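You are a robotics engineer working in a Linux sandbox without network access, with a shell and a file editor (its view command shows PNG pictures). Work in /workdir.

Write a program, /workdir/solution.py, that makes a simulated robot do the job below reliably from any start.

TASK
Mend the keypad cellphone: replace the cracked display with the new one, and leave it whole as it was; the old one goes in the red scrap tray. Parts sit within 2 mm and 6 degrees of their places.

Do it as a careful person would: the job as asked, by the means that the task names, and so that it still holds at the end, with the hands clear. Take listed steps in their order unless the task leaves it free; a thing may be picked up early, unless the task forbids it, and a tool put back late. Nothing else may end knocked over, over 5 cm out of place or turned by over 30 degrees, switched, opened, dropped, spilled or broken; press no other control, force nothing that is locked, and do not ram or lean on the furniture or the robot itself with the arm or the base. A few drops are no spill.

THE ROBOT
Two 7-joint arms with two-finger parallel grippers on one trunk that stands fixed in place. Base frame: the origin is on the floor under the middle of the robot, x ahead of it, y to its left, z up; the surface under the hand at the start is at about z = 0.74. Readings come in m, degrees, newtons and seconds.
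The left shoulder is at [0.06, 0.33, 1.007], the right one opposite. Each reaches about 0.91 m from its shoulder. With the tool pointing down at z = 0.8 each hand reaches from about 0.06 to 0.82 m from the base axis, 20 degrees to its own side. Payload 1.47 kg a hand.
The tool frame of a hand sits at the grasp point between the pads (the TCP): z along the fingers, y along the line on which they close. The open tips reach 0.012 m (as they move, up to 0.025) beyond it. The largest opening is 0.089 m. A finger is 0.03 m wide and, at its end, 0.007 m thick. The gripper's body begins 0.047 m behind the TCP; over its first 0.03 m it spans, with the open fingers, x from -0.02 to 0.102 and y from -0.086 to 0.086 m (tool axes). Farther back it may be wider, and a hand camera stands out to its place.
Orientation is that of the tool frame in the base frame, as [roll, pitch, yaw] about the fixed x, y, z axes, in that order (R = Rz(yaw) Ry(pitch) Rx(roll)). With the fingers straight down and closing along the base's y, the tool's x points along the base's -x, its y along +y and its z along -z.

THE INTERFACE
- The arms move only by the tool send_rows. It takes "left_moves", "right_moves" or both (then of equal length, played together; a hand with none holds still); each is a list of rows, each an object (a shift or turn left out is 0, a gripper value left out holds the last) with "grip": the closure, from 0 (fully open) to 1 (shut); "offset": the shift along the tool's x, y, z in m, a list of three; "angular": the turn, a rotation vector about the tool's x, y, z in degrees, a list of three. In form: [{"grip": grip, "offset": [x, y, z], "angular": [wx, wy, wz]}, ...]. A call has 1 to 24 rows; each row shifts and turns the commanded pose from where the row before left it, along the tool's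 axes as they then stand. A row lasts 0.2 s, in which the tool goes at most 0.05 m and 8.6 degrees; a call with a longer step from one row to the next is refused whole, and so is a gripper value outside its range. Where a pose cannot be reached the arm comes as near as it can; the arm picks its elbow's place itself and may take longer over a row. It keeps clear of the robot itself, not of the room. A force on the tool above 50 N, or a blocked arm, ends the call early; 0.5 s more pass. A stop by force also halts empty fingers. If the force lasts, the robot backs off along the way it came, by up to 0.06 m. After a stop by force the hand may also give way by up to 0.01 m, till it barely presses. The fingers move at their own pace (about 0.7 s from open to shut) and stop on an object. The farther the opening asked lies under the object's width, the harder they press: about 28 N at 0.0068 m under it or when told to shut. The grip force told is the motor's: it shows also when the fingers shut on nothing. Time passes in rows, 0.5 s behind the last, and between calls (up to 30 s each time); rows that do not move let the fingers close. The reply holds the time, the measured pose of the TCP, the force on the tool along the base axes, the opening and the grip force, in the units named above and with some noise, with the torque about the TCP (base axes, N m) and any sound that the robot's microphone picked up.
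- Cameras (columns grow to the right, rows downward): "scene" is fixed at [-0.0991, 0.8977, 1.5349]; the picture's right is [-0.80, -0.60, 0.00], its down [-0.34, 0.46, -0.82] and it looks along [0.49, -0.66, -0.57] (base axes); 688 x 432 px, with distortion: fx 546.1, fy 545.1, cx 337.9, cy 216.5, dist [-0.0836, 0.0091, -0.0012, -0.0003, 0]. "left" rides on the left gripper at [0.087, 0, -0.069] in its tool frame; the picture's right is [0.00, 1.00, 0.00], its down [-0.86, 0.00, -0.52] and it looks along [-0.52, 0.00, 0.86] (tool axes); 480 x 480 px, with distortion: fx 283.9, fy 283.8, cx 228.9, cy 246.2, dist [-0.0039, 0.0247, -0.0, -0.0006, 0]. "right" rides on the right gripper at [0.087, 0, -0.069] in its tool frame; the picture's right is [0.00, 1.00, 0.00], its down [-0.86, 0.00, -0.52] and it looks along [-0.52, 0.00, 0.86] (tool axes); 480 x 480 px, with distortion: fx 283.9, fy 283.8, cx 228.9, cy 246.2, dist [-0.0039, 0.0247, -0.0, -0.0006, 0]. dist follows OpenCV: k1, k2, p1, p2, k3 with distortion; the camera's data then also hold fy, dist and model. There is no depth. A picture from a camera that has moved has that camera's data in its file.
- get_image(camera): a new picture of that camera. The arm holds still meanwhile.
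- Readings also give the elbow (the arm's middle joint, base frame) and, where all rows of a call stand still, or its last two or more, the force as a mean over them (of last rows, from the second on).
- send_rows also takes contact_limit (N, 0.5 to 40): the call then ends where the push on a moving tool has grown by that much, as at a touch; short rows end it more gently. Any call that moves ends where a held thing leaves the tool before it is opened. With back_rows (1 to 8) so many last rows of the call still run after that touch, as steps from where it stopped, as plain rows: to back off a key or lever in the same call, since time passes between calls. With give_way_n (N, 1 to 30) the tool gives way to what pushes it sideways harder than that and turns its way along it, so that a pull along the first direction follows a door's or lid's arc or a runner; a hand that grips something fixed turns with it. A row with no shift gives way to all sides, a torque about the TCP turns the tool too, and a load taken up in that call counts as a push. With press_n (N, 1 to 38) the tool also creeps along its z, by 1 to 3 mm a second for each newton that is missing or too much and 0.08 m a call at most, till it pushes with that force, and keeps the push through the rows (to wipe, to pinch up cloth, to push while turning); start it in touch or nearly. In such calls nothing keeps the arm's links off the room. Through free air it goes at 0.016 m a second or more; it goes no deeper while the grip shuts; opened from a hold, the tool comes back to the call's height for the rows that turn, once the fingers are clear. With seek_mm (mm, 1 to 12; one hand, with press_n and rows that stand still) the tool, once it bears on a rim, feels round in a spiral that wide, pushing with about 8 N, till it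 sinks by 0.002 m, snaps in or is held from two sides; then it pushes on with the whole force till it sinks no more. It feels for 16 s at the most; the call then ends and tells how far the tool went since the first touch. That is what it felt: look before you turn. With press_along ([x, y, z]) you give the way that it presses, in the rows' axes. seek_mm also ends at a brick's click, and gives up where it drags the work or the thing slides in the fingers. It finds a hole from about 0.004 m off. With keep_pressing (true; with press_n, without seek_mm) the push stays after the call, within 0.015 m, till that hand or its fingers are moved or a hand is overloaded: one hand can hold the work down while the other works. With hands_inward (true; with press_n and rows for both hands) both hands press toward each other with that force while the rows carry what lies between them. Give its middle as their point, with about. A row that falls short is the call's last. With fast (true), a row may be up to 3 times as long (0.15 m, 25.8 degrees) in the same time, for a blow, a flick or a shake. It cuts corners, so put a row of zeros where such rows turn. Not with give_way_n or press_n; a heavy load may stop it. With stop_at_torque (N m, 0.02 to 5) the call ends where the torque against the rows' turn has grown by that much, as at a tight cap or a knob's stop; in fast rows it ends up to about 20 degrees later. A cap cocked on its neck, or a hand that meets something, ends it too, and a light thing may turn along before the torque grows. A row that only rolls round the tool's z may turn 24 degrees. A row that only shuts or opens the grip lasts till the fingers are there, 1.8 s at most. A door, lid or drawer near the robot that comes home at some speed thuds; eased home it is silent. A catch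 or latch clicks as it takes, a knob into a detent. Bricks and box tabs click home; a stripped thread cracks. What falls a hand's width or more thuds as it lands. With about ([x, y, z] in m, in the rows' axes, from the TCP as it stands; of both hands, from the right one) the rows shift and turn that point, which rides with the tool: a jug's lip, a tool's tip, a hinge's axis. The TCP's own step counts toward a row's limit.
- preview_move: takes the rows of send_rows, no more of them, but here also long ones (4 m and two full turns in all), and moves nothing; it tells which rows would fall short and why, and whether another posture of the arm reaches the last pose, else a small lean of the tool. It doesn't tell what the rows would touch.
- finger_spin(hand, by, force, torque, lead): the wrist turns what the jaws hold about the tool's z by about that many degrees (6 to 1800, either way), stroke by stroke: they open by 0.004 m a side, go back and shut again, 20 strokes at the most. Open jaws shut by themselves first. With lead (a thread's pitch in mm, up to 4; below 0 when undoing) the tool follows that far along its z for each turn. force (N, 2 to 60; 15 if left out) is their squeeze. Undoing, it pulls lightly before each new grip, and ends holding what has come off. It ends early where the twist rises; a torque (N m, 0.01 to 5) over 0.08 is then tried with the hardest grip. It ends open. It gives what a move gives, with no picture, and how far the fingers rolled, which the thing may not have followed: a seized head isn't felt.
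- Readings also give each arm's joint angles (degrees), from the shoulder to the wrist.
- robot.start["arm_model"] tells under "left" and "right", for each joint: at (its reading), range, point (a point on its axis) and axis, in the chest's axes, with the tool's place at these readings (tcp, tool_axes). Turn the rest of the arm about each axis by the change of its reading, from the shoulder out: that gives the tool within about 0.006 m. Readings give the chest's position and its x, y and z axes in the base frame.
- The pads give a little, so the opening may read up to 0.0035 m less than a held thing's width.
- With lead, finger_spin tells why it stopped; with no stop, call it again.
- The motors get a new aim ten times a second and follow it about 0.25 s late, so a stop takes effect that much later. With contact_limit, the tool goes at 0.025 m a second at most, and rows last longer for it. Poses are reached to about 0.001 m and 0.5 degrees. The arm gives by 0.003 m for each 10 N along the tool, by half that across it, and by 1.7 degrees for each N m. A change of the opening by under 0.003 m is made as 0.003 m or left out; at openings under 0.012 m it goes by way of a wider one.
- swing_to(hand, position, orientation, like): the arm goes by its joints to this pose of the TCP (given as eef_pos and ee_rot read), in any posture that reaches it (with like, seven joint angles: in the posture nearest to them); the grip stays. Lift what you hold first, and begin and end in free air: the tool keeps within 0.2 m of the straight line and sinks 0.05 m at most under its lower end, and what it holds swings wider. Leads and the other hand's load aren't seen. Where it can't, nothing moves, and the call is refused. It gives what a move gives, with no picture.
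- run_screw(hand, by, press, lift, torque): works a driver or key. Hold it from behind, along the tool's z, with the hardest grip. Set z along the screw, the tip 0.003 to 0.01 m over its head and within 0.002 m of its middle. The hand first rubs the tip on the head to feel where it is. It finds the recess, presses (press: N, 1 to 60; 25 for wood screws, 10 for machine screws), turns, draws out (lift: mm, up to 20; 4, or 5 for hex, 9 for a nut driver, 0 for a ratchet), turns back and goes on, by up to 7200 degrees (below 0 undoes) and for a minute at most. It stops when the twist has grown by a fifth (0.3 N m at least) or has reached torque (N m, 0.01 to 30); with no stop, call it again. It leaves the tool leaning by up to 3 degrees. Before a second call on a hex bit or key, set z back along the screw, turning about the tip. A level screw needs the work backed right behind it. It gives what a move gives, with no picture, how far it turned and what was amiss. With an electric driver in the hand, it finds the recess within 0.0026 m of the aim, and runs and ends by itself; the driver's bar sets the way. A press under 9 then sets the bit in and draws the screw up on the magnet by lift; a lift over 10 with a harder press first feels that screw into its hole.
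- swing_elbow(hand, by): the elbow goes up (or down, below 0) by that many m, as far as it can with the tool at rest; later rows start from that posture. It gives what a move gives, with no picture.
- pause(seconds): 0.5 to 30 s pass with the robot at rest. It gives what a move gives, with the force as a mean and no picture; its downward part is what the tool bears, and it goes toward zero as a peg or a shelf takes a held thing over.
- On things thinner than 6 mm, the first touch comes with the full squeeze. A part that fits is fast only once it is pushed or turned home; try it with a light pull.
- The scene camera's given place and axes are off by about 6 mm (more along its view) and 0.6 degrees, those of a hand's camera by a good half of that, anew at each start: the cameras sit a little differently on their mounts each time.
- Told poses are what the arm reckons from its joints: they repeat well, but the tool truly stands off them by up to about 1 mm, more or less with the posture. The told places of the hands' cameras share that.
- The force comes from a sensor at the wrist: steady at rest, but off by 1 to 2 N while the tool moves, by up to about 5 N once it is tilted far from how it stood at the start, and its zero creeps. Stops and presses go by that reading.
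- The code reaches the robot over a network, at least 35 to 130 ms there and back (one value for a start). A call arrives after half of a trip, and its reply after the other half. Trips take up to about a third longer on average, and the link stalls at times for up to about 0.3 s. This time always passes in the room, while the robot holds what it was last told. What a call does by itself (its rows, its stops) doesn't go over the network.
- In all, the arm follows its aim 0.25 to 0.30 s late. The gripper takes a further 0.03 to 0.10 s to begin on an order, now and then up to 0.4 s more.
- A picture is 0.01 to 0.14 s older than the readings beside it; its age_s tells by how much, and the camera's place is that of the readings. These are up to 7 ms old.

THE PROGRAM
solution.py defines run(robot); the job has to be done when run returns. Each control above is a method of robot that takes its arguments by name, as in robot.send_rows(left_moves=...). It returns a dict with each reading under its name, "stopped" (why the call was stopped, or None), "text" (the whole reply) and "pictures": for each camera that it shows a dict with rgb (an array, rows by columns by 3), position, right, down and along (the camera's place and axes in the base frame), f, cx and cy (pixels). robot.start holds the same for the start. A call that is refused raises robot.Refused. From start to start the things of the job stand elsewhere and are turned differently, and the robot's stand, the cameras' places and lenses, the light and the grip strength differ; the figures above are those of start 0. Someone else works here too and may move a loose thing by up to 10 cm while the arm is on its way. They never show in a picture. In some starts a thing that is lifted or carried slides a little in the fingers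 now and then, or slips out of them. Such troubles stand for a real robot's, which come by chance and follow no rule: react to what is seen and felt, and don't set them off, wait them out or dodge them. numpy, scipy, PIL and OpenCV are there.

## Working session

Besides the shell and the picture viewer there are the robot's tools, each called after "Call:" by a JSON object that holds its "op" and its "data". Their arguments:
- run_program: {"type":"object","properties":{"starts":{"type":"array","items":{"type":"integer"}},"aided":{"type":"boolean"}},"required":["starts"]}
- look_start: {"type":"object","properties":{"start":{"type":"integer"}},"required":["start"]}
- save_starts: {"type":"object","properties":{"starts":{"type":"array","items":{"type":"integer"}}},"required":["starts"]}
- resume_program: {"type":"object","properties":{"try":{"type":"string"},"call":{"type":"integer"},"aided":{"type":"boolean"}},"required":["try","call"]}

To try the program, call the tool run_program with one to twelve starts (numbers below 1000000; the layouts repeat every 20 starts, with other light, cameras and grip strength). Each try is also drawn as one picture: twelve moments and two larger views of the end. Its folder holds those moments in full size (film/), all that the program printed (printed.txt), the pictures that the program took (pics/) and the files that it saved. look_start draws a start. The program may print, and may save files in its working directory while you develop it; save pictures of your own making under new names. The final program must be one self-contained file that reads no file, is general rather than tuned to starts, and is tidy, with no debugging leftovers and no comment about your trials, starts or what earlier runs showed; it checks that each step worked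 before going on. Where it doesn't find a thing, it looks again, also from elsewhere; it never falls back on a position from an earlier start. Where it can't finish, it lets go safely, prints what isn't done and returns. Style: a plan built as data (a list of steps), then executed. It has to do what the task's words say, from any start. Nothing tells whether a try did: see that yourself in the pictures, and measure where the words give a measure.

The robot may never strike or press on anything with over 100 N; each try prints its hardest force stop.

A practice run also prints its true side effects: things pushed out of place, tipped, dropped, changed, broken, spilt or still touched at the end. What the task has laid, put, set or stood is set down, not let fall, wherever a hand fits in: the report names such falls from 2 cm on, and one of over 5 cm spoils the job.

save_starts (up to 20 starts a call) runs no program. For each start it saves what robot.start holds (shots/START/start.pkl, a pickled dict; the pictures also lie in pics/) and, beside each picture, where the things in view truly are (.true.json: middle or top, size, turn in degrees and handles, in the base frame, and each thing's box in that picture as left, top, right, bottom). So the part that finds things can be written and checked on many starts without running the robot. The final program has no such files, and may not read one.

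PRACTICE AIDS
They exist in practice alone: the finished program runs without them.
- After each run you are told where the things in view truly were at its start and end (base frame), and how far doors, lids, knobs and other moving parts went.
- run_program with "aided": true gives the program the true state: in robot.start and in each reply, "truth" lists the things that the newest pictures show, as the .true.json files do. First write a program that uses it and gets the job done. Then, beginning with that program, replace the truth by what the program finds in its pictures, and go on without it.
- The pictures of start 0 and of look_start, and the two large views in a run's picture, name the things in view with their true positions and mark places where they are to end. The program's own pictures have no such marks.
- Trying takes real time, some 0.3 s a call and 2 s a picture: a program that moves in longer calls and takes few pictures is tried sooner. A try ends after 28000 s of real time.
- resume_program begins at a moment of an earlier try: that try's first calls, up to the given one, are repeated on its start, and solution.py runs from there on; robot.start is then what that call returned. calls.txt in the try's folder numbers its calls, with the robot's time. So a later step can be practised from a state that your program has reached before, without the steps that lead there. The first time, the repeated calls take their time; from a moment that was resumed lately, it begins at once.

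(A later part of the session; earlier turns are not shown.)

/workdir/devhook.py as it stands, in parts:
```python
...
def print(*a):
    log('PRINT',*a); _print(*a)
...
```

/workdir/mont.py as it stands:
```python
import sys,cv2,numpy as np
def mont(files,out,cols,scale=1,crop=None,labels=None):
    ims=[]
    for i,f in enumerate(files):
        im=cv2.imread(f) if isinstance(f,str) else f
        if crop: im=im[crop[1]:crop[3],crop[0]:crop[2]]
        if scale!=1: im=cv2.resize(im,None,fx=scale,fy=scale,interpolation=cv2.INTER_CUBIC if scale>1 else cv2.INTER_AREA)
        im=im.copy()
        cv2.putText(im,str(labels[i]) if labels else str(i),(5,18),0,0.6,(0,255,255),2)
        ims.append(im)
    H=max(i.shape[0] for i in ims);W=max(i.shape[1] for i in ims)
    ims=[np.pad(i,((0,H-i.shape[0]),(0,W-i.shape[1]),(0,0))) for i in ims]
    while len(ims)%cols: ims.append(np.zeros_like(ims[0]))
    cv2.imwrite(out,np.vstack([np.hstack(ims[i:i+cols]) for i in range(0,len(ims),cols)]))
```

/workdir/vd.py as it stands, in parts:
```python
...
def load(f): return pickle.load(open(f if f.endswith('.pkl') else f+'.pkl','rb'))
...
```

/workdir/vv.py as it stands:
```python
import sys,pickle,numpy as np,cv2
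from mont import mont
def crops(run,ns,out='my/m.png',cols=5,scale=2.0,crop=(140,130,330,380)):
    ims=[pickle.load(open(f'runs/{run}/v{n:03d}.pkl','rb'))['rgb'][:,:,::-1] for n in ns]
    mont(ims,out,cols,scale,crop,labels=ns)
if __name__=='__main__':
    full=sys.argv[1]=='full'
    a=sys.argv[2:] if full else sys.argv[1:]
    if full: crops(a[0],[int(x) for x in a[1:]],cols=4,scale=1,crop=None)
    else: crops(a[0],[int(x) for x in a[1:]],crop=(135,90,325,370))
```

View /workdir/runs/021_start4/film.png

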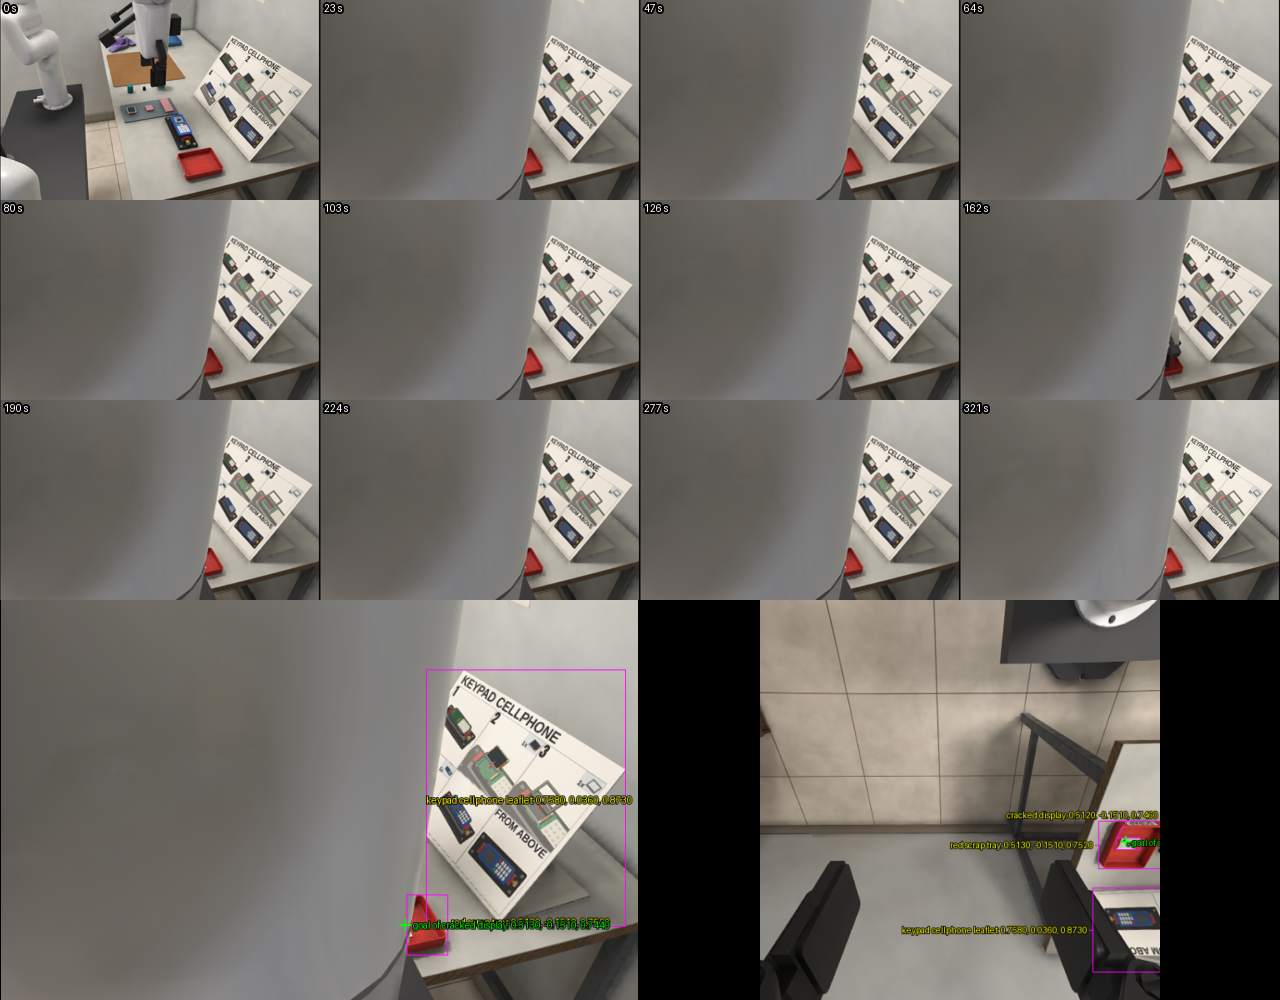

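```bash
cd /workdir && sed -n '/STEP take off the cover/,/STEP take off the retainer/p' runs/021_start4/log.txt | cut -c1-200; echo ======; sed -n '/STEP lay in the new/,$p' runs/022_start13/log.txt | cut -c1-200
```

```text
STEP take off the cover call 27 t 47.3 cpu 9
   spot [  20. -104.]
   see v33 cover [508.9   17.48 779.56] y-90.13 t0.0 1 [1.   0.86 0.76 0.55] seat [ 0.02  0.2  -0.    0.01]
   two-view cover [508.83  17.49 779.62] y-90.14 t0.0 q [1.] d [-0.02 -0.07  0.06] second q 1.00
   feel False z 798.0 to 797.4 [0.2 0.3 0.1]
   gripped 0.0469 [508.6  17.3 797.7] y-90.00 t0.0 [ 0.4  0.  -0.2]
    [45] t68.5 ['heard: pop'] w 0.0469 F [ 0.  -0.1  0.3]
    [47] t71.0 ['stopped in row 7 (left hand): the held thing left the tool; the commanded pose is now the measured one'] w 0.0388 F [0.3 0.  0.2]
PRINT take off the cover: the cover slipped out of the fingers
STEP take off the cover call 48 t 72.0 cpu 9
   spot [ 154. -126.]
   see v58 cover [424.45   1.77 746.55] y-94.25 t0.0 1 [1.   0.88 0.75 0.62] 
   see v61 cover [424.43   2.08 746.51] y-94.33 t0.0 1 [1.   0.88 0.85 0.73] 
STEP take off the retainer call 61 t 86.0 cpu 10
======
STEP lay in the new display call 122 t 177.2 cpu 11
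   see v126 new display None 0 [0.23 0.09 0.09 0.  ] 
   see v126 new display [278.41 196.51 756.71] y-101.65 t0.0 1 [1.   0.82 0.46 0.42] 
   see v129 new display [278.3  196.48 756.74] y-101.82 t0.0 1 [0.99 0.88 0.7  0.65] 
   two-view new display [278.37 196.45 756.76] y-101.81 t0.0 q [0.97] d [0.01 0.08 0.01] second q 0.98
   feel False z 781.3 to 781.2 [-0.1 -0.8 -0.1]
   gripped 0.0328 [278.1 194.6 781.4] y-101.90 t14.1 [-0.1 -0.9 -0.1]
   grasp v145 [-0.25  0.12  0.02 -0.    0.05 -0.15] q slid 0.89 held 0.83 w 0.0328
   grasp v147 [ 0.03 -0.02  0.01 -0.    0.03 -0.05] q slid 0.89 held 0.81 w 0.0328
   feel True z 801.9 to 797.4 [-0.2 -0.6  0.2]
   at seat [-0.2  -0.25  0.53 -0.3  -0.32  0.1 ] [-0.2 -0.6  0.2]
   feel True z 801.8 to 800.4 [-0.3 -0.5 -0.2]
   see v162 new display [408.51  42.18 776.75] y-90.70 t0.0 1 [0.95 0.69 0.66 0.65] seat [ 0.13 -0.2  -0.1  -0.43]
STEP snap on the retainer call 162 t 222.6 cpu 13
   see v167 retainer [ 290.13 -107.72  744.18] y-90.15 t0.0 1 [0.94 0.71 0.67 0.56] 
   two-view retainer [ 290.37 -107.65  744.33] y-90.13 t0.0 q [0.88 0.9 ] d [-0.07  0.24  0.14] second q 0.88
   feel False z 764.8 to 765.2 [0.  0.2 0.1]
   gripped 0.0389 [ 290.4 -107.6  765.1] y-90.30 t0.5 [-0.1  0.4  0.3]
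   grasp v178 [-1.18  0.27  0.01 -0.01  0.08 -0.4 ] q slid 1.00 held 0.98 w 0.0389
   grasp v180 [ 0.   -0.04  0.01 -0.01  0.05 -0.06] q slid 1.00 held 1.00 w 0.0389
   feel True z 799.0 to 794.2 [-0.3  1.6  0.3]
   at seat [-0.62 -0.23  0.85 -0.02  0.33 -0.26] [-0.3  1.6  0.3]
   press 17 False -1/2/11@98.8 -1/1/14@98.7 -1/1/17@98.7 -1/1/20@98.5 -0/1/2@98.8 w 0.0389
   see v200 retainer [408.55  47.09 777.34] y-90.24 t0.0 1 [0.77 0.73 0.67 0.6 ] seat [-4.61  0.01 -0.16 -0.01]
   spot [ 124. -118.]
   see v208 retainer [408.64  42.6  778.46] y-90.43 t0.9 1 [0.81 0.7  0.62 0.58] seat [-0.12  0.12  0.95 -0.2 ]
   two-view retainer [408.67  42.62 779.05] y-90.45 t0.3 q [0.79 0.94] d [-0.03  0.02  0.59] second q 0.92
   feel False z 800.2 to 799.9 [0.1 0.3 0. ]
   gripped 0.0389 [408.3  42.7 799.3] y-90.60 t0.0 [0.  0.4 0.1]
   feel True z 765.1 to 756.4 [-0.3  0.6  0.6]
   see v236 retainer [ 289.67 -112.4   744.2 ] y-90.47 t0.0 1 [0.86 0.8  0.77 0.64] 
   see v241 new display [408.53  42.05 776.74] y-90.66 t0.0 1 [1.   0.7  0.66 0.64] seat [ 0.26 -0.18 -0.1  -0.38]
PRINT snap on the retainer: the retainer hasn't snapped home
STEP snap on the retainer call 242 t 322.1 cpu 14
   see v247 retainer [ 289.85 -108.03  744.28] y-90.51 t0.0 1 [0.99 0.68 0.67 0.64] 
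   two-view retainer [ 290.11 -107.98  744.4 ] y-90.58 t0.0 q [0.89] d [-0.05  0.25  0.12] second q 0.91
   feel False z 765.0 to 765.3 [-0.2  0.3  0. ]
   gripped 0.0389 [ 290.1 -108.5  765.1] y-90.60 t0.1 [-0.2  0.3 -0.2]
   grasp v261 [-0.84  0.12  0.02 -0.    0.17 -0.31] q slid 0.99 held 0.89 w 0.0389
   grasp v263 [ 0.15 -0.06  0.03 -0.    0.18 -0.03] q slid 0.99 held 1.00 w 0.0389
   feel True z 798.9 to 794.1 [-1.   4.8  1.8]
   at seat [-0.46 -0.3   0.84 -0.1  -0.15  0.3 ] [-1.   4.8  1.8]
   press 17 False -1/3/11@98.8 -2/3/14@98.7 -1/3/17@98.6 -2/2/20@98.4 -2/6/4@98.6 w 0.0389
   see v283 retainer [408.41  42.07 777.34] y-89.84 t0.0 1 [0.86 0.77 0.64 0.62] seat [ 0.4  -0.11 -0.16  0.39]
   feel True z 804.2 to 797.7 [0.2 0.7 0.4]
    [300] t390.4 ['heard: snap'] w 0.0235 F [-1.4  0.4 21. ]
   press 40 True 0/1/14@3.9 -0/0/17@3.7 -0/1/20@3.6 -1/0/21@2.0 0/-0/3@3.2 w 0.0224
   see v306 retainer [408.49  42.23 777.17] y-90.05 t0.0 1 [0.95 0.87 0.8  0.66] seat [ 0.24 -0.04 -0.33  0.18]
STEP snap on the cover call 306 t 397.3 cpu 16
   see v311 cover [306.68  -3.44 747.06] y-90.28 t0.0 1 [1.   0.88 0.85 0.73] 
   two-view cover [306.68  -3.44 747.06] y-90.28 t0.0 q [0.55 0.54] d [0. 0. 0.] second q 0.05
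PRINT snap on the cover: the cover has been moved
STEP snap on the cover call 316 t 409.0 cpu 16
   see v320 cover None 0 [0.32 0.26 0.26 0.24] 
   see v320 cover [300.72  53.23 747.05] y-90.33 t0.0 1 [1.   0.88 0.86 0.82] 
   see v322 cover [300.52  53.09 747.01] y-90.31 t0.0 1 [1.   0.88 0.86 0.73] 
   two-view cover [300.55  53.16 747.12] y-90.31 t0.0 q [0.99] d [-0.07  0.03  0.11] second q 0.98
   feel False z 764.9 to 764.9 [ 0.1  0.5 -0.2]
   gripped 0.0468 [300.7  53.2 764.9] y-90.10 t0.2 [ 0.1  0.5 -0.1]
   grasp v338 [-0.21  0.33 -0.02 -0.   -0.03 -0.09] q slid 0.99 held 0.96 w 0.0468
   grasp v340 [ 0.04 -0.   -0.01  0.01 -0.    0.03] q slid 0.92 held 0.90 w 0.0468
   feel True z 799.5 to 793.9 [0.  0.3 0.1]
   at seat [ 0.34 -0.06  1.63 -0.09 -0.13 -0.09] [0.  0.3 0.1]
    [347] t446.2 ['heard: snap'] w 0.0468 F [-0.3  0.8 15.1]
   press 17 True -0/1/7@99.2 -1/0/10@99.1 0/0/13@99.0 -0/1/15@98.1 -1/0/2@98.2 w 0.0468
   see v353 cover [408.62  15.91 780.2 ] y-90.37 t0.0 1 [1.   0.85 0.76 0.27] seat [ 0.33 -0.    0.15 -0.09]
STEP take the hand away call 353 t 452.5 cpu 20
PRINT The phone is mended.
```

Call:
{"op": "run_program", "data": {"starts": [15,16,17,18,19], "aided": true}}

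```text
start 15: the program ran to its end; ended at 296 s after 237 calls; force stops 0; side effects: none; picture: runs/023_start15/film.png
truly, at the start (base frame, m): new display middle [0.349, 0.167, 0.755], turned -80.0 degrees; steel display retainer middle [0.408, 0.043, 0.775], turned -90.0 degrees; blue keypad cover middle [0.408, 0.017, 0.777], turned -90.0 degrees; cracked display middle [0.408, 0.043, 0.775], turned -90.0 degrees; red scrap tray top [0.413, -0.151, 0.744], turned -90.0 degrees; screen spray bottle middle [0.423, 0.33, 0.797], turned -90.0 degrees; red scrap tray middle [0.413, -0.151, 0.752], turned -90.0 degrees; small parts board middle [0.42, 0.179, 0.746], turned -80.0 degrees; black spray nozzle middle [0.343, 0.335, 0.748], turned 90.0 degrees; teal spray cap middle [0.278, 0.332, 0.758], turned 90.0 degrees; keypad cellphone leaflet middle [0.667, 0.02, 0.873], turned -86.0 degrees
truly, at the end (base frame, m): new display middle [0.408, 0.043, 0.775], turned -90.0 degrees; steel display retainer middle [0.408, 0.043, 0.775], turned -90.0 degrees; blue keypad cover middle [0.408, 0.017, 0.777], turned -90.0 degrees; cracked display middle [0.414, -0.151, 0.746], turned -90.0 degrees; red scrap tray top [0.413, -0.151, 0.744], turned -90.0 degrees; small parts board middle [0.42, 0.179, 0.746], turned -80.0 degrees; red scrap tray middle [0.413, -0.151, 0.752], turned -90.0 degrees; keypad cellphone leaflet middle [0.667, 0.02, 0.873], turned -86.0 degrees; screen spray bottle middle [0.423, 0.33, 0.797], turned -90.0 degrees; black spray nozzle middle [0.343, 0.335, 0.748], turned 90.0 degrees; teal spray cap middle [0.278, 0.332, 0.758], turned 90.0 degrees
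The phone is mended.

start 16: the program ran to its end; ended at 324 s after 244 calls; force stops 0; side effects: none; picture: runs/023_start16/film.png
truly, at the start (base frame, m): new display middle [0.334, 0.266, 0.755], turned -103.0 degrees; steel display retainer middle [0.458, 0.093, 0.775], turned -90.0 degrees; blue keypad cover middle [0.458, 0.067, 0.777], turned -90.0 degrees; cracked display middle [0.458, 0.093, 0.775], turned -90.0 degrees; red scrap tray top [0.463, -0.101, 0.744], turned -90.0 degrees; screen spray bottle middle [0.473, 0.38, 0.797], turned -90.0 degrees; small parts board middle [0.404, 0.249, 0.746], turned -103.0 degrees; black spray nozzle middle [0.393, 0.385, 0.748], turned 90.0 degrees; teal spray cap middle [0.328, 0.382, 0.758], turned 90.0 degrees; keypad cellphone leaflet middle [0.717, 0.135, 0.873], turned -94.0 degrees; red scrap tray middle [0.463, -0.101, 0.752], turned -90.0 degrees
truly, at the end (base frame, m): new display middle [0.458, 0.093, 0.775], turned -90.0 degrees; steel display retainer middle [0.458, 0.093, 0.775], turned -90.0 degrees; blue keypad cover middle [0.458, 0.067, 0.777], turned -90.0 degrees; cracked display middle [0.463, -0.101, 0.746], turned -90.0 degrees; red scrap tray top [0.463, -0.101, 0.744], turned -90.0 degrees; small parts board middle [0.404, 0.249, 0.746], turned -103.0 degrees; red scrap tray middle [0.463, -0.101, 0.752], turned -90.0 degrees; keypad cellphone leaflet middle [0.717, 0.135, 0.873], turned -94.0 degrees; screen spray bottle middle [0.473, 0.38, 0.797], turned -90.0 degrees; black spray nozzle middle [0.393, 0.385, 0.748], turned 90.0 degrees; teal spray cap middle [0.328, 0.382, 0.758], turned 90.0 degrees
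The phone is mended.

start 17: the program ran to its end; ended at 389 s after 312 calls; force stops 0; side effects: none; picture: runs/023_start17/film.png
truly, at the start (base frame, m): new display middle [0.371, 0.199, 0.755], turned -85.0 degrees; steel display retainer middle [0.408, 0.043, 0.775], turned -90.0 degrees; blue keypad cover middle [0.408, 0.017, 0.777], turned -90.0 degrees; cracked display middle [0.408, 0.043, 0.775], turned -90.0 degrees; red scrap tray top [0.413, -0.151, 0.744], turned -90.0 degrees; screen spray bottle middle [0.423, 0.33, 0.797], turned -90.0 degrees; small parts board middle [0.443, 0.205, 0.746], turned -85.0 degrees; red scrap tray middle [0.413, -0.151, 0.752], turned -90.0 degrees; black spray nozzle middle [0.343, 0.335, 0.748], turned 90.0 degrees; teal spray cap middle [0.278, 0.332, 0.758], turned 90.0 degrees; keypad cellphone leaflet middle [0.699, 0.013, 0.873], turned -98.0 degrees
truly, at the end (base frame, m): new display middle [0.408, 0.043, 0.775], turned -90.0 degrees; steel display retainer middle [0.408, 0.043, 0.775], turned -90.0 degrees; blue keypad cover middle [0.408, 0.017, 0.777], turned -90.0 degrees; cracked display middle [0.411, -0.151, 0.746], turned -89.0 degrees; red scrap tray top [0.413, -0.151, 0.744], turned -90.0 degrees; small parts board middle [0.443, 0.205, 0.746], turned -85.0 degrees; red scrap tray middle [0.413, -0.151, 0.752], turned -90.0 degrees; keypad cellphone leaflet middle [0.699, 0.013, 0.873], turned -98.0 degrees; screen spray bottle middle [0.423, 0.33, 0.797], turned -90.0 degrees; black spray nozzle middle [0.343, 0.335, 0.748], turned 90.0 degrees; teal spray cap middle [0.278, 0.332, 0.758], turned 90.0 degrees
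snap on the retainer: the retainer slipped out of the fingers
snap on the cover: the cover has been moved
The phone is mended.

start 18: the program ran to its end; ended at 465 s after 376 calls; force stops 0; side effects: none; picture: runs/023_start18/film.png
truly, at the start (base frame, m): new display middle [0.354, 0.112, 0.755], turned -88.0 degrees; steel display retainer middle [0.458, -0.007, 0.775], turned -90.0 degrees; blue keypad cover middle [0.458, -0.033, 0.777], turned -90.0 degrees; cracked display middle [0.458, -0.007, 0.775], turned -90.0 degrees; red scrap tray top [0.463, -0.201, 0.744], turned -90.0 degrees; small parts board middle [0.426, 0.114, 0.746], turned -88.0 degrees; screen spray bottle middle [0.473, 0.28, 0.797], turned -90.0 degrees; red scrap tray middle [0.463, -0.201, 0.752], turned -90.0 degrees; teal spray cap middle [0.328, 0.282, 0.758], turned 90.0 degrees; black spray nozzle middle [0.393, 0.285, 0.748], turned 90.0 degrees; keypad cellphone leaflet middle [0.714, 0.004, 0.873], turned -89.0 degrees
truly, at the end (base frame, m): new display middle [0.458, -0.007, 0.775], turned -90.0 degrees; steel display retainer middle [0.458, -0.007, 0.775], turned -90.0 degrees; blue keypad cover middle [0.458, -0.033, 0.777], turned -90.0 degrees; cracked display middle [0.463, -0.201, 0.746], turned -90.0 degrees; red scrap tray top [0.463, -0.201, 0.744], turned -90.0 degrees; small parts board middle [0.426, 0.114, 0.746], turned -88.0 degrees; keypad cellphone leaflet middle [0.714, 0.004, 0.873], turned -89.0 degrees; red scrap tray middle [0.463, -0.201, 0.752], turned -90.0 degrees; screen spray bottle middle [0.473, 0.28, 0.797], turned -90.0 degrees; black spray nozzle middle [0.393, 0.285, 0.748], turned 90.0 degrees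; teal spray cap middle [0.328, 0.282, 0.758], turned 90.0 degrees
snap on the retainer: the retainer hasn't snapped home
The phone is mended.

start 19: the program ran to its end; ended at 342 s after 259 calls; force stops 0; side effects: none; picture: runs/023_start19/film.png
truly, at the start (base frame, m): new display middle [0.328, 0.165, 0.755], turned -99.0 degrees; steel display retainer middle [0.458, -0.007, 0.775], turned -90.0 degrees; blue keypad cover middle [0.458, -0.033, 0.777], turned -90.0 degrees; cracked display middle [0.458, -0.007, 0.775], turned -90.0 degrees; red scrap tray top [0.463, -0.201, 0.744], turned -90.0 degrees; screen spray bottle middle [0.473, 0.28, 0.797], turned -90.0 degrees; small parts board middle [0.399, 0.154, 0.746], turned -99.0 degrees; black spray nozzle middle [0.393, 0.285, 0.748], turned 90.0 degrees; teal spray cap middle [0.328, 0.282, 0.758], turned 90.0 degrees; red scrap tray middle [0.463, -0.201, 0.752], turned -90.0 degrees; keypad cellphone leaflet middle [0.719, -0.037, 0.873], turned -85.0 degrees
truly, at the end (base frame, m): new display middle [0.458, -0.007, 0.775], turned -90.0 degrees; steel display retainer middle [0.458, -0.007, 0.775], turned -90.0 degrees; blue keypad cover middle [0.458, -0.033, 0.777], turned -90.0 degrees; cracked display middle [0.463, -0.2, 0.746], turned -90.0 degrees; red scrap tray top [0.463, -0.201, 0.744], turned -90.0 degrees; small parts board middle [0.399, 0.154, 0.746], turned -99.0 degrees; red scrap tray middle [0.463, -0.201, 0.752], turned -90.0 degrees; keypad cellphone leaflet middle [0.719, -0.037, 0.873], turned -85.0 degrees; screen spray bottle middle [0.473, 0.28, 0.797], turned -90.0 degrees; black spray nozzle middle [0.393, 0.285, 0.748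], turned 90.0 degrees; teal spray cap middle [0.328, 0.282, 0.758], turned 90.0 degrees
The phone is mended.
```

```bash
cd /workdir && sed -n '/STEP snap on the retainer/,$p' runs/023_start18/log.txt | cut -c1-190; echo ======; sed -n '/STEP snap on the retainer/,$p' runs/023_start17/log.txt | cut -c1-190; python3 vv.py 022_start13 167 178 180 200 208 247 263 283 306
```

```text
STEP snap on the retainer call 162 t 216.9 cpu 12
   see v167 retainer [ 340.2  -161.31  743.68] y-89.74 t0.0 1 [0.79 0.7  0.69 0.59] 
   two-view retainer [ 340.21 -161.4   743.55] y-89.91 t0.0 q [0.83 0.85] d [ 0.09  0.01 -0.13] second q 0.88
   feel False z 764.2 to 764.4 [-0.2 -0.1  0.5]
   gripped 0.0388 [ 339.8 -161.4  764.7] y-89.90 t0.2 [-0.3 -0.3  0.4]
   grasp v183 [-0.22 -0.49 -0.05  0.    0.02 -0.02] q slid 0.82 held 0.76 w 0.0388
   grasp v185 [ 0.02 -0.07 -0.03 -0.    0.11 -0.04] q slid 0.90 held 0.84 w 0.0388
   feel True z 801.1 to 793.4 [-0.1 -0.7  1.9]
   at seat [ 0.09  0.04  3.68  0.1   0.13 -0.34] [-0.1 -0.7  1.9]
   press 17 False -1/1/11@0.9 -1/2/14@0.7 -2/0/16@0.6 -2/0/20@0.5 0/-0/3@0.8 w 0.0388
   see v205 retainer [456.56  -1.92 779.46] y-90.04 t1.6 1 [0.83 0.59 0.59 0.46] seat [-4.88 -1.29  2.77  0.07]
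   spot [ 124. -120.]
   see v213 retainer [456.66  -1.67 779.42] y-90.06 t1.7 1 [0.86 0.6  0.5  0.39] seat [-5.13 -1.19  2.73  0.06]
   two-view retainer [456.73  -1.67 779.83] y-90.08 t2.1 q [0.48 0.95] d [0.02 0.07 0.42] second q 0.95
   feel False z 801.0 to 800.7 [-0.3 -0.1  0.6]
   gripped 0.0388 [456.5  -1.4 801. ] y-90.20 t0.1 [-0.1 -0.3  0.5]
   feel True z 765.6 to 756.9 [-0.2  0.1  1. ]
   see v238 retainer [ 337.32 -156.88  743.68] y-90.33 t0.0 1 [0.99 0.71 0.59 0.5 ] 
   see v243 new display [457.76  -6.94 776.23] y-90.20 t0.0 1 [1.   0.66 0.59 0.58] seat [ 0.1  -0.12  0.12  0.03]
PRINT snap on the retainer: the retainer hasn't snapped home
STEP snap on the retainer call 244 t 315.9 cpu 14
   see v249 retainer [ 337.46 -157.1   743.68] y-90.35 t0.0 1 [0.99 0.65 0.58 0.55] 
   two-view retainer [ 337.46 -157.1   743.56] y-90.37 t0.0 q [0.96] d [-0.   -0.   -0.12] second q 0.93
   feel False z 764.7 to 764.4 [ 0.1 -0.5  0.8]
   gripped 0.0388 [ 337.5 -157.1  764.7] y-90.40 t0.1 [-0.1 -0.1  0.9]
   grasp v263 [ 0.21 -0.04 -0.04 -0.   -0.01 -0.32] q slid 0.85 held 0.83 w 0.0388
   grasp v265 [-0.01 -0.01 -0.03 -0.   -0.02 -0.11] q slid 0.89 held 0.90 w 0.0388
   feel True z 799.0 to 793.9 [-0.1  0.1  1.3]
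   at seat [-0.1   0.17  1.11 -0.01 -0.03 -0.19] [-0.1  0.1  1.3]
   press 17 False -1/1/11@98.9 -1/1/14@98.8 -1/1/17@98.8 -0/1/19@98.6 -1/1/4@98.9 w 0.0388
   see v283 retainer [458.27  -6.93 776.79] y-90.15 t0.0 1 [0.73 0.53 0.47 0.44] seat [ 0.12  0.43  0.11 -0.04]
   feel True z 804.2 to 796.9 [-0.2  0.   0.9]
    [301] t380.8 ['heard: snap'] w 0.0235 F [-1.3  0.4 24.3]
   press 40 True -1/1/16@3.2 -1/1/20@3.0 -0/1/22@2.8 -1/0/24@2.0 -1/1/5@2.7 w 0.0228
   see v307 retainer [457.8   -6.55 776.76] y-90.04 t0.0 1 [0.92 0.7  0.57 0.57] seat [-0.25 -0.04  0.07  0.08]
STEP snap on the cover call 307 t 387.5 cpu 15
   see v312 cover [354.06 -52.93 746.48] y-90.25 t0.0 1 [1.   0.88 0.85 0.73] 
   two-view cover [354.2  -52.93 746.41] y-90.18 t0.0 q [0.9] d [ 0.    0.14 -0.07] second q 0.98
   feel False z 764.5 to 764.2 [-0.1 -0.4  0.7]
   gripped 0.0469 [354.1 -53.2 764.5] y-90.20 t0.5 [-0.2 -0.3  0.4]
   grasp v334 [-0.4  -0.14 -0.58 -0.27  0.33 -0.26] q slid 0.93 held 0.73 w 0.0469
   grasp v336 [ 0.02 -0.02  0.03 -0.   -0.04  0.03] q slid 0.87 held 0.86 w 0.0469
   feel True z 798.8 to 793.8 [-0.1 -0.5  1.2]
   at seat [-0.07  0.24  1.03  0.23 -0.01 -0.22] [-0.1 -0.5  1.2]
   press 17 False -1/0/10@98.6 -0/0/13@98.6 -0/1/16@98.4 -1/1/18@98.2 -1/0/3@98.7 w 0.0469
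   see v351 cover [458.03 -33.27 779.78] y-90.31 t0.0 1 [0.98 0.86 0.75 0.35] seat [ 0.05  0.28  0.25 -0.12]
   feel True z 806.8 to 799.7 [-0.3  0.   1. ]
    [368] t455.7 ['heard: snap'] w 0.0241 F [-2.   0.9 22.4]
   press 40 True -1/0/16@6.0 -1/0/18@5.8 -1/0/21@5.5 -2/1/22@4.5 -0/-0/4@5.3 w 0.0224
   see v374 cover [457.87 -33.06 779.56] y-90.29 t0.0 1 [1.   0.84 0.75 0.53] seat [-0.17  0.11  0.03 -0.11]
STEP take the hand away call 374 t 462.0 cpu 16
PRINT The phone is mended.
======
STEP snap on the retainer call 162 t 214.2 cpu 16
   see v167 retainer [ 289.75 -110.71  743.1 ] y-89.54 t0.0 1 [0.94 0.71 0.64 0.56] 
   two-view retainer [ 289.6  -110.64  743.16] y-89.55 t0.0 q [0.89] d [-0.07 -0.16  0.06] second q 0.85
   feel False z 764.0 to 764.1 [0.2 0.  0.2]
   gripped 0.0387 [ 289.2 -110.8  764.2] y-89.50 t0.2 [ 0.2 -0.1  0.2]
    [177] t232.8 ['stopped in row 5 (left hand): the held thing left the tool; the commanded pose is now the measured one'] w 0.03 F [0.2 0.  0.1]
PRINT snap on the retainer: the retainer slipped out of the fingers
STEP snap on the retainer call 178 t 233.8 cpu 16
   see v182 retainer None 0 [0.4  0.38 0.3  0.27] 
   see v182 retainer [407.94  44.75 776.17] y-90.09 t0.0 2 [0.81 0.78 0.71 0.68] seat [-1.57  0.44 -0.11 -0.35]
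   see v186 retainer None 0 [0.65 0.55 0.5  0.48] 
   see v186 retainer None 0 [0.65 0.55 0.54 0.54] 
   see v190 retainer [416.02  70.01 743.18] y-89.79 t0.0 3 [0.85 0.81 0.8  0.79] 
   see v194 retainer None 0 [0.61 0.58 0.57 0.55] 
   see v194 retainer [408.92  43.44 773.45] y-89.49 t0.5 1 [0.66 0.61 0.57 0.55] seat [-0.26  1.41 -2.83  0.24]
   see v198 retainer None 0 [0.7  0.48 0.48 0.45] 
   see v198 retainer None 0 [0.7  0.6  0.53 0.45] 
   see v201 retainer None 0 [0.74 0.54 0.53 0.53] 
   see v201 retainer None 0 [0.74 0.59 0.57 0.54] 
   see v205 retainer [311.58 -79.46 756.15] y-90.34 t0.0 3 [0.88 0.84 0.8  0.79] 
   see v209 retainer [311.72 -70.53 746.11] y-90.28 t9.1 1 [0.8  0.61 0.58 0.54] 
   two-view retainer [311.86 -70.66 747.04] y-90.22 t8.8 q [0.5  0.94] d [-0.03  0.14  0.94] second q 0.96
   feel False z 767.3 to 767.7 [0.2 0.2 0.1]
   gripped 0.0387 [312.5 -73.8 767.6] y-90.40 t8.6 [ 0.2 -0.1  0.2]
   grasp v225 [-0.53  0.08 -0.04  0.   -0.08  0.08] q slid 0.86 held 0.77 w 0.0387
   grasp v227 [-0.04  0.11 -0.05  0.   -0.05 -0.  ] q slid 0.95 held 0.88 w 0.0387
   feel True z 798.1 to 793.1 [0.  0.5 1.3]
   at seat [-0.28  0.01  1.02  0.03 -0.12  0.1 ] [0.  0.5 1.3]
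   press 17 False -1/1/11@97.8 -1/2/14@97.6 -1/2/17@97.3 -0/1/20@97.2 -0/1/3@97.6 w 0.0387
   see v242 retainer [407.66  42.63 776.17] y-89.94 t0.0 1 [0.73 0.66 0.61 0.59] seat [ 0.54  0.15 -0.12 -0.21]
   feel True z 803.6 to 796.5 [0.6 0.2 0.6]
    [258] t327.3 ['heard: snap'] w 0.0235 F [-1.4  0.9 19.6]
   press 40 True -1/0/11@2.9 -1/1/14@2.8 -2/1/18@2.6 -1/1/20@1.7 -0/1/3@2.5 w 0.0232
   see v264 retainer [407.45  43.13 776.22] y-90.00 t0.0 1 [0.88 0.66 0.64 0.6 ] seat [ 0.04 -0.06 -0.06 -0.27]
STEP snap on the cover call 264 t 333.5 cpu 24
   see v269 cover [297.2   -4.09 745.91] y-89.80 t0.0 1 [1.   0.88 0.85 0.74] 
   two-view cover [297.2   -4.09 745.91] y-89.80 t0.0 q [0.52 0.52] d [ 0. -0. -0.] second q 0.00
PRINT snap on the cover: the cover has been moved
STEP snap on the cover call 274 t 344.5 cpu 24
   see v278 cover None 0 [] 
   see v278 cover [272.41  73.67 745.96] y-90.51 t0.0 1 [0.86 0.74 0.67 0.66] 
   see v280 cover [272.88  73.5  745.95] y-90.48 t0.0 1 [1.   0.88 0.85 0.73] 
   two-view cover [272.95  73.55 746.03] y-90.46 t0.0 q [0.99] d [-0.05  0.07  0.08] second q 1.00
   feel False z 764.3 to 763.9 [ 0.3 -0.1  0. ]
   gripped 0.0467 [273.   74.  763.7] y-90.50 t0.3 [0.5 0.3 0. ]
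   grasp v294 [-0.31  0.28 -0.49 -0.19 -0.24  0.06] q slid 0.93 held 0.74 w 0.0467
   grasp v296 [ 0.02  0.02  0.01 -0.    0.04 -0.02] q slid 0.90 held 0.91 w 0.0467
   feel True z 797.8 to 793.3 [0.4 0.4 1.2]
   at seat [ 0.05  0.54  0.51 -0.1  -0.1   0.12] [0.4 0.4 1.2]
    [304] t379.6 ['heard: snap'] w 0.0467 F [-0.6  1.  15.6]
   press 17 True 0/1/8@97.6 -0/1/11@97.6 -0/1/14@97.3 -1/1/16@96.6 -0/1/3@96.6 w 0.0467
   see v310 cover [407.28  16.61 778.97] y-89.82 t0.0 1 [1.   0.85 0.73 0.51] seat [ 0.01  0.03 -0.18  0.02]
STEP take the hand away call 310 t 385.6 cpu 28
PRINT The phone is mended.
```

View /workdir/my/m.png

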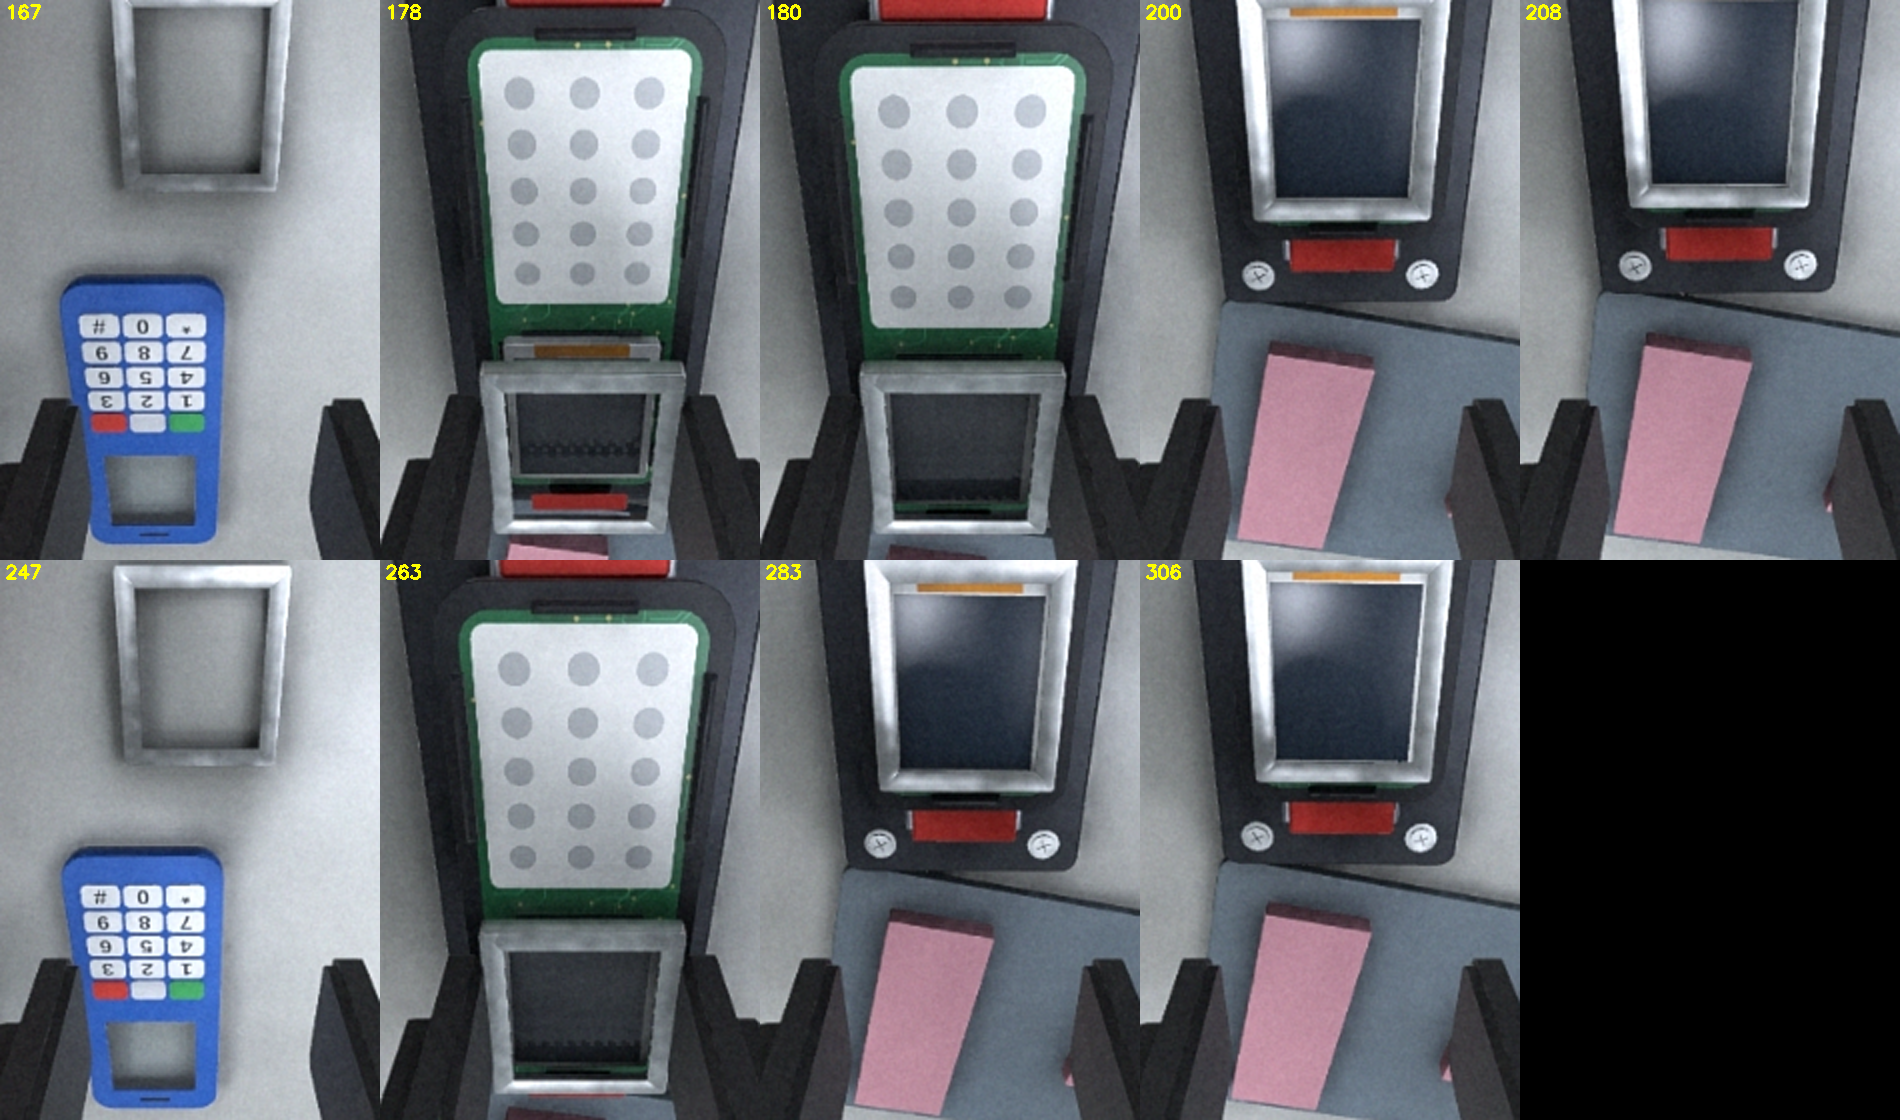

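```bash
cd /workdir && python3 vv.py full 023_start18 167 183 185 205 249 263 265 283 && cp my/m.png my/m1.png && python3 vv.py full 023_start17 182 186 190 194 198 201 205 209 && cp my/m.png my/m2.png; python3 - <<'E'
import pickle
for r,n in (('023_start18',167),('023_start18',183),('023_start18',185),('023_start18',205),('023_start17',209)):
    d=pickle.load(open(f'/workdir/runs/{r}/v{n}.pkl','rb'))
    print(r,n,d['pose'][:3,3],[t for t in d['truth'] if 'retainer' in t['name']])
E
```

```text
023_start18 167 [ 0.34015372 -0.09506764  0.81946608] [{'name': 'steel display retainer', 'centre': [0.34, -0.157, 0.742], 'size': [0.046, 0.039, 0.005], 'yaw': -90.0, 'tilt': 0, 'foot_top_z': [0.74, 0.744]}]
023_start18 183 [ 0.45712535 -0.00617687  0.81006546] [{'name': 'steel display retainer', 'centre': [0.457, -0.001, 0.788], 'size': [0.046, 0.039, 0.005], 'yaw': -90.0, 'tilt': 1, 'foot_top_z': [0.786, 0.791]}]
023_start18 185 [ 0.45740715 -0.00620913  0.8035242 ] [{'name': 'steel display retainer', 'centre': [0.457, -0.002, 0.781], 'size': [0.046, 0.039, 0.005], 'yaw': -90.0, 'tilt': 0, 'foot_top_z': [0.779, 0.784]}]
023_start18 205 [0.45694488 0.05549153 0.8338203 ] [{'name': 'steel display retainer', 'centre': [0.457, -0.002, 0.778], 'size': [0.046, 0.039, 0.005], 'yaw': -90.0, 'tilt': 1, 'foot_top_z': [0.776, 0.781]}]
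023_start17 209 [ 0.31067201 -0.01804006  0.81857545] [{'name': 'steel display retainer', 'centre': [0.313, -0.071, 0.746], 'size': [0.046, 0.039, 0.005], 'yaw': -90.0, 'tilt': 9, 'foot_top_z': [0.74, 0.752]}]
```

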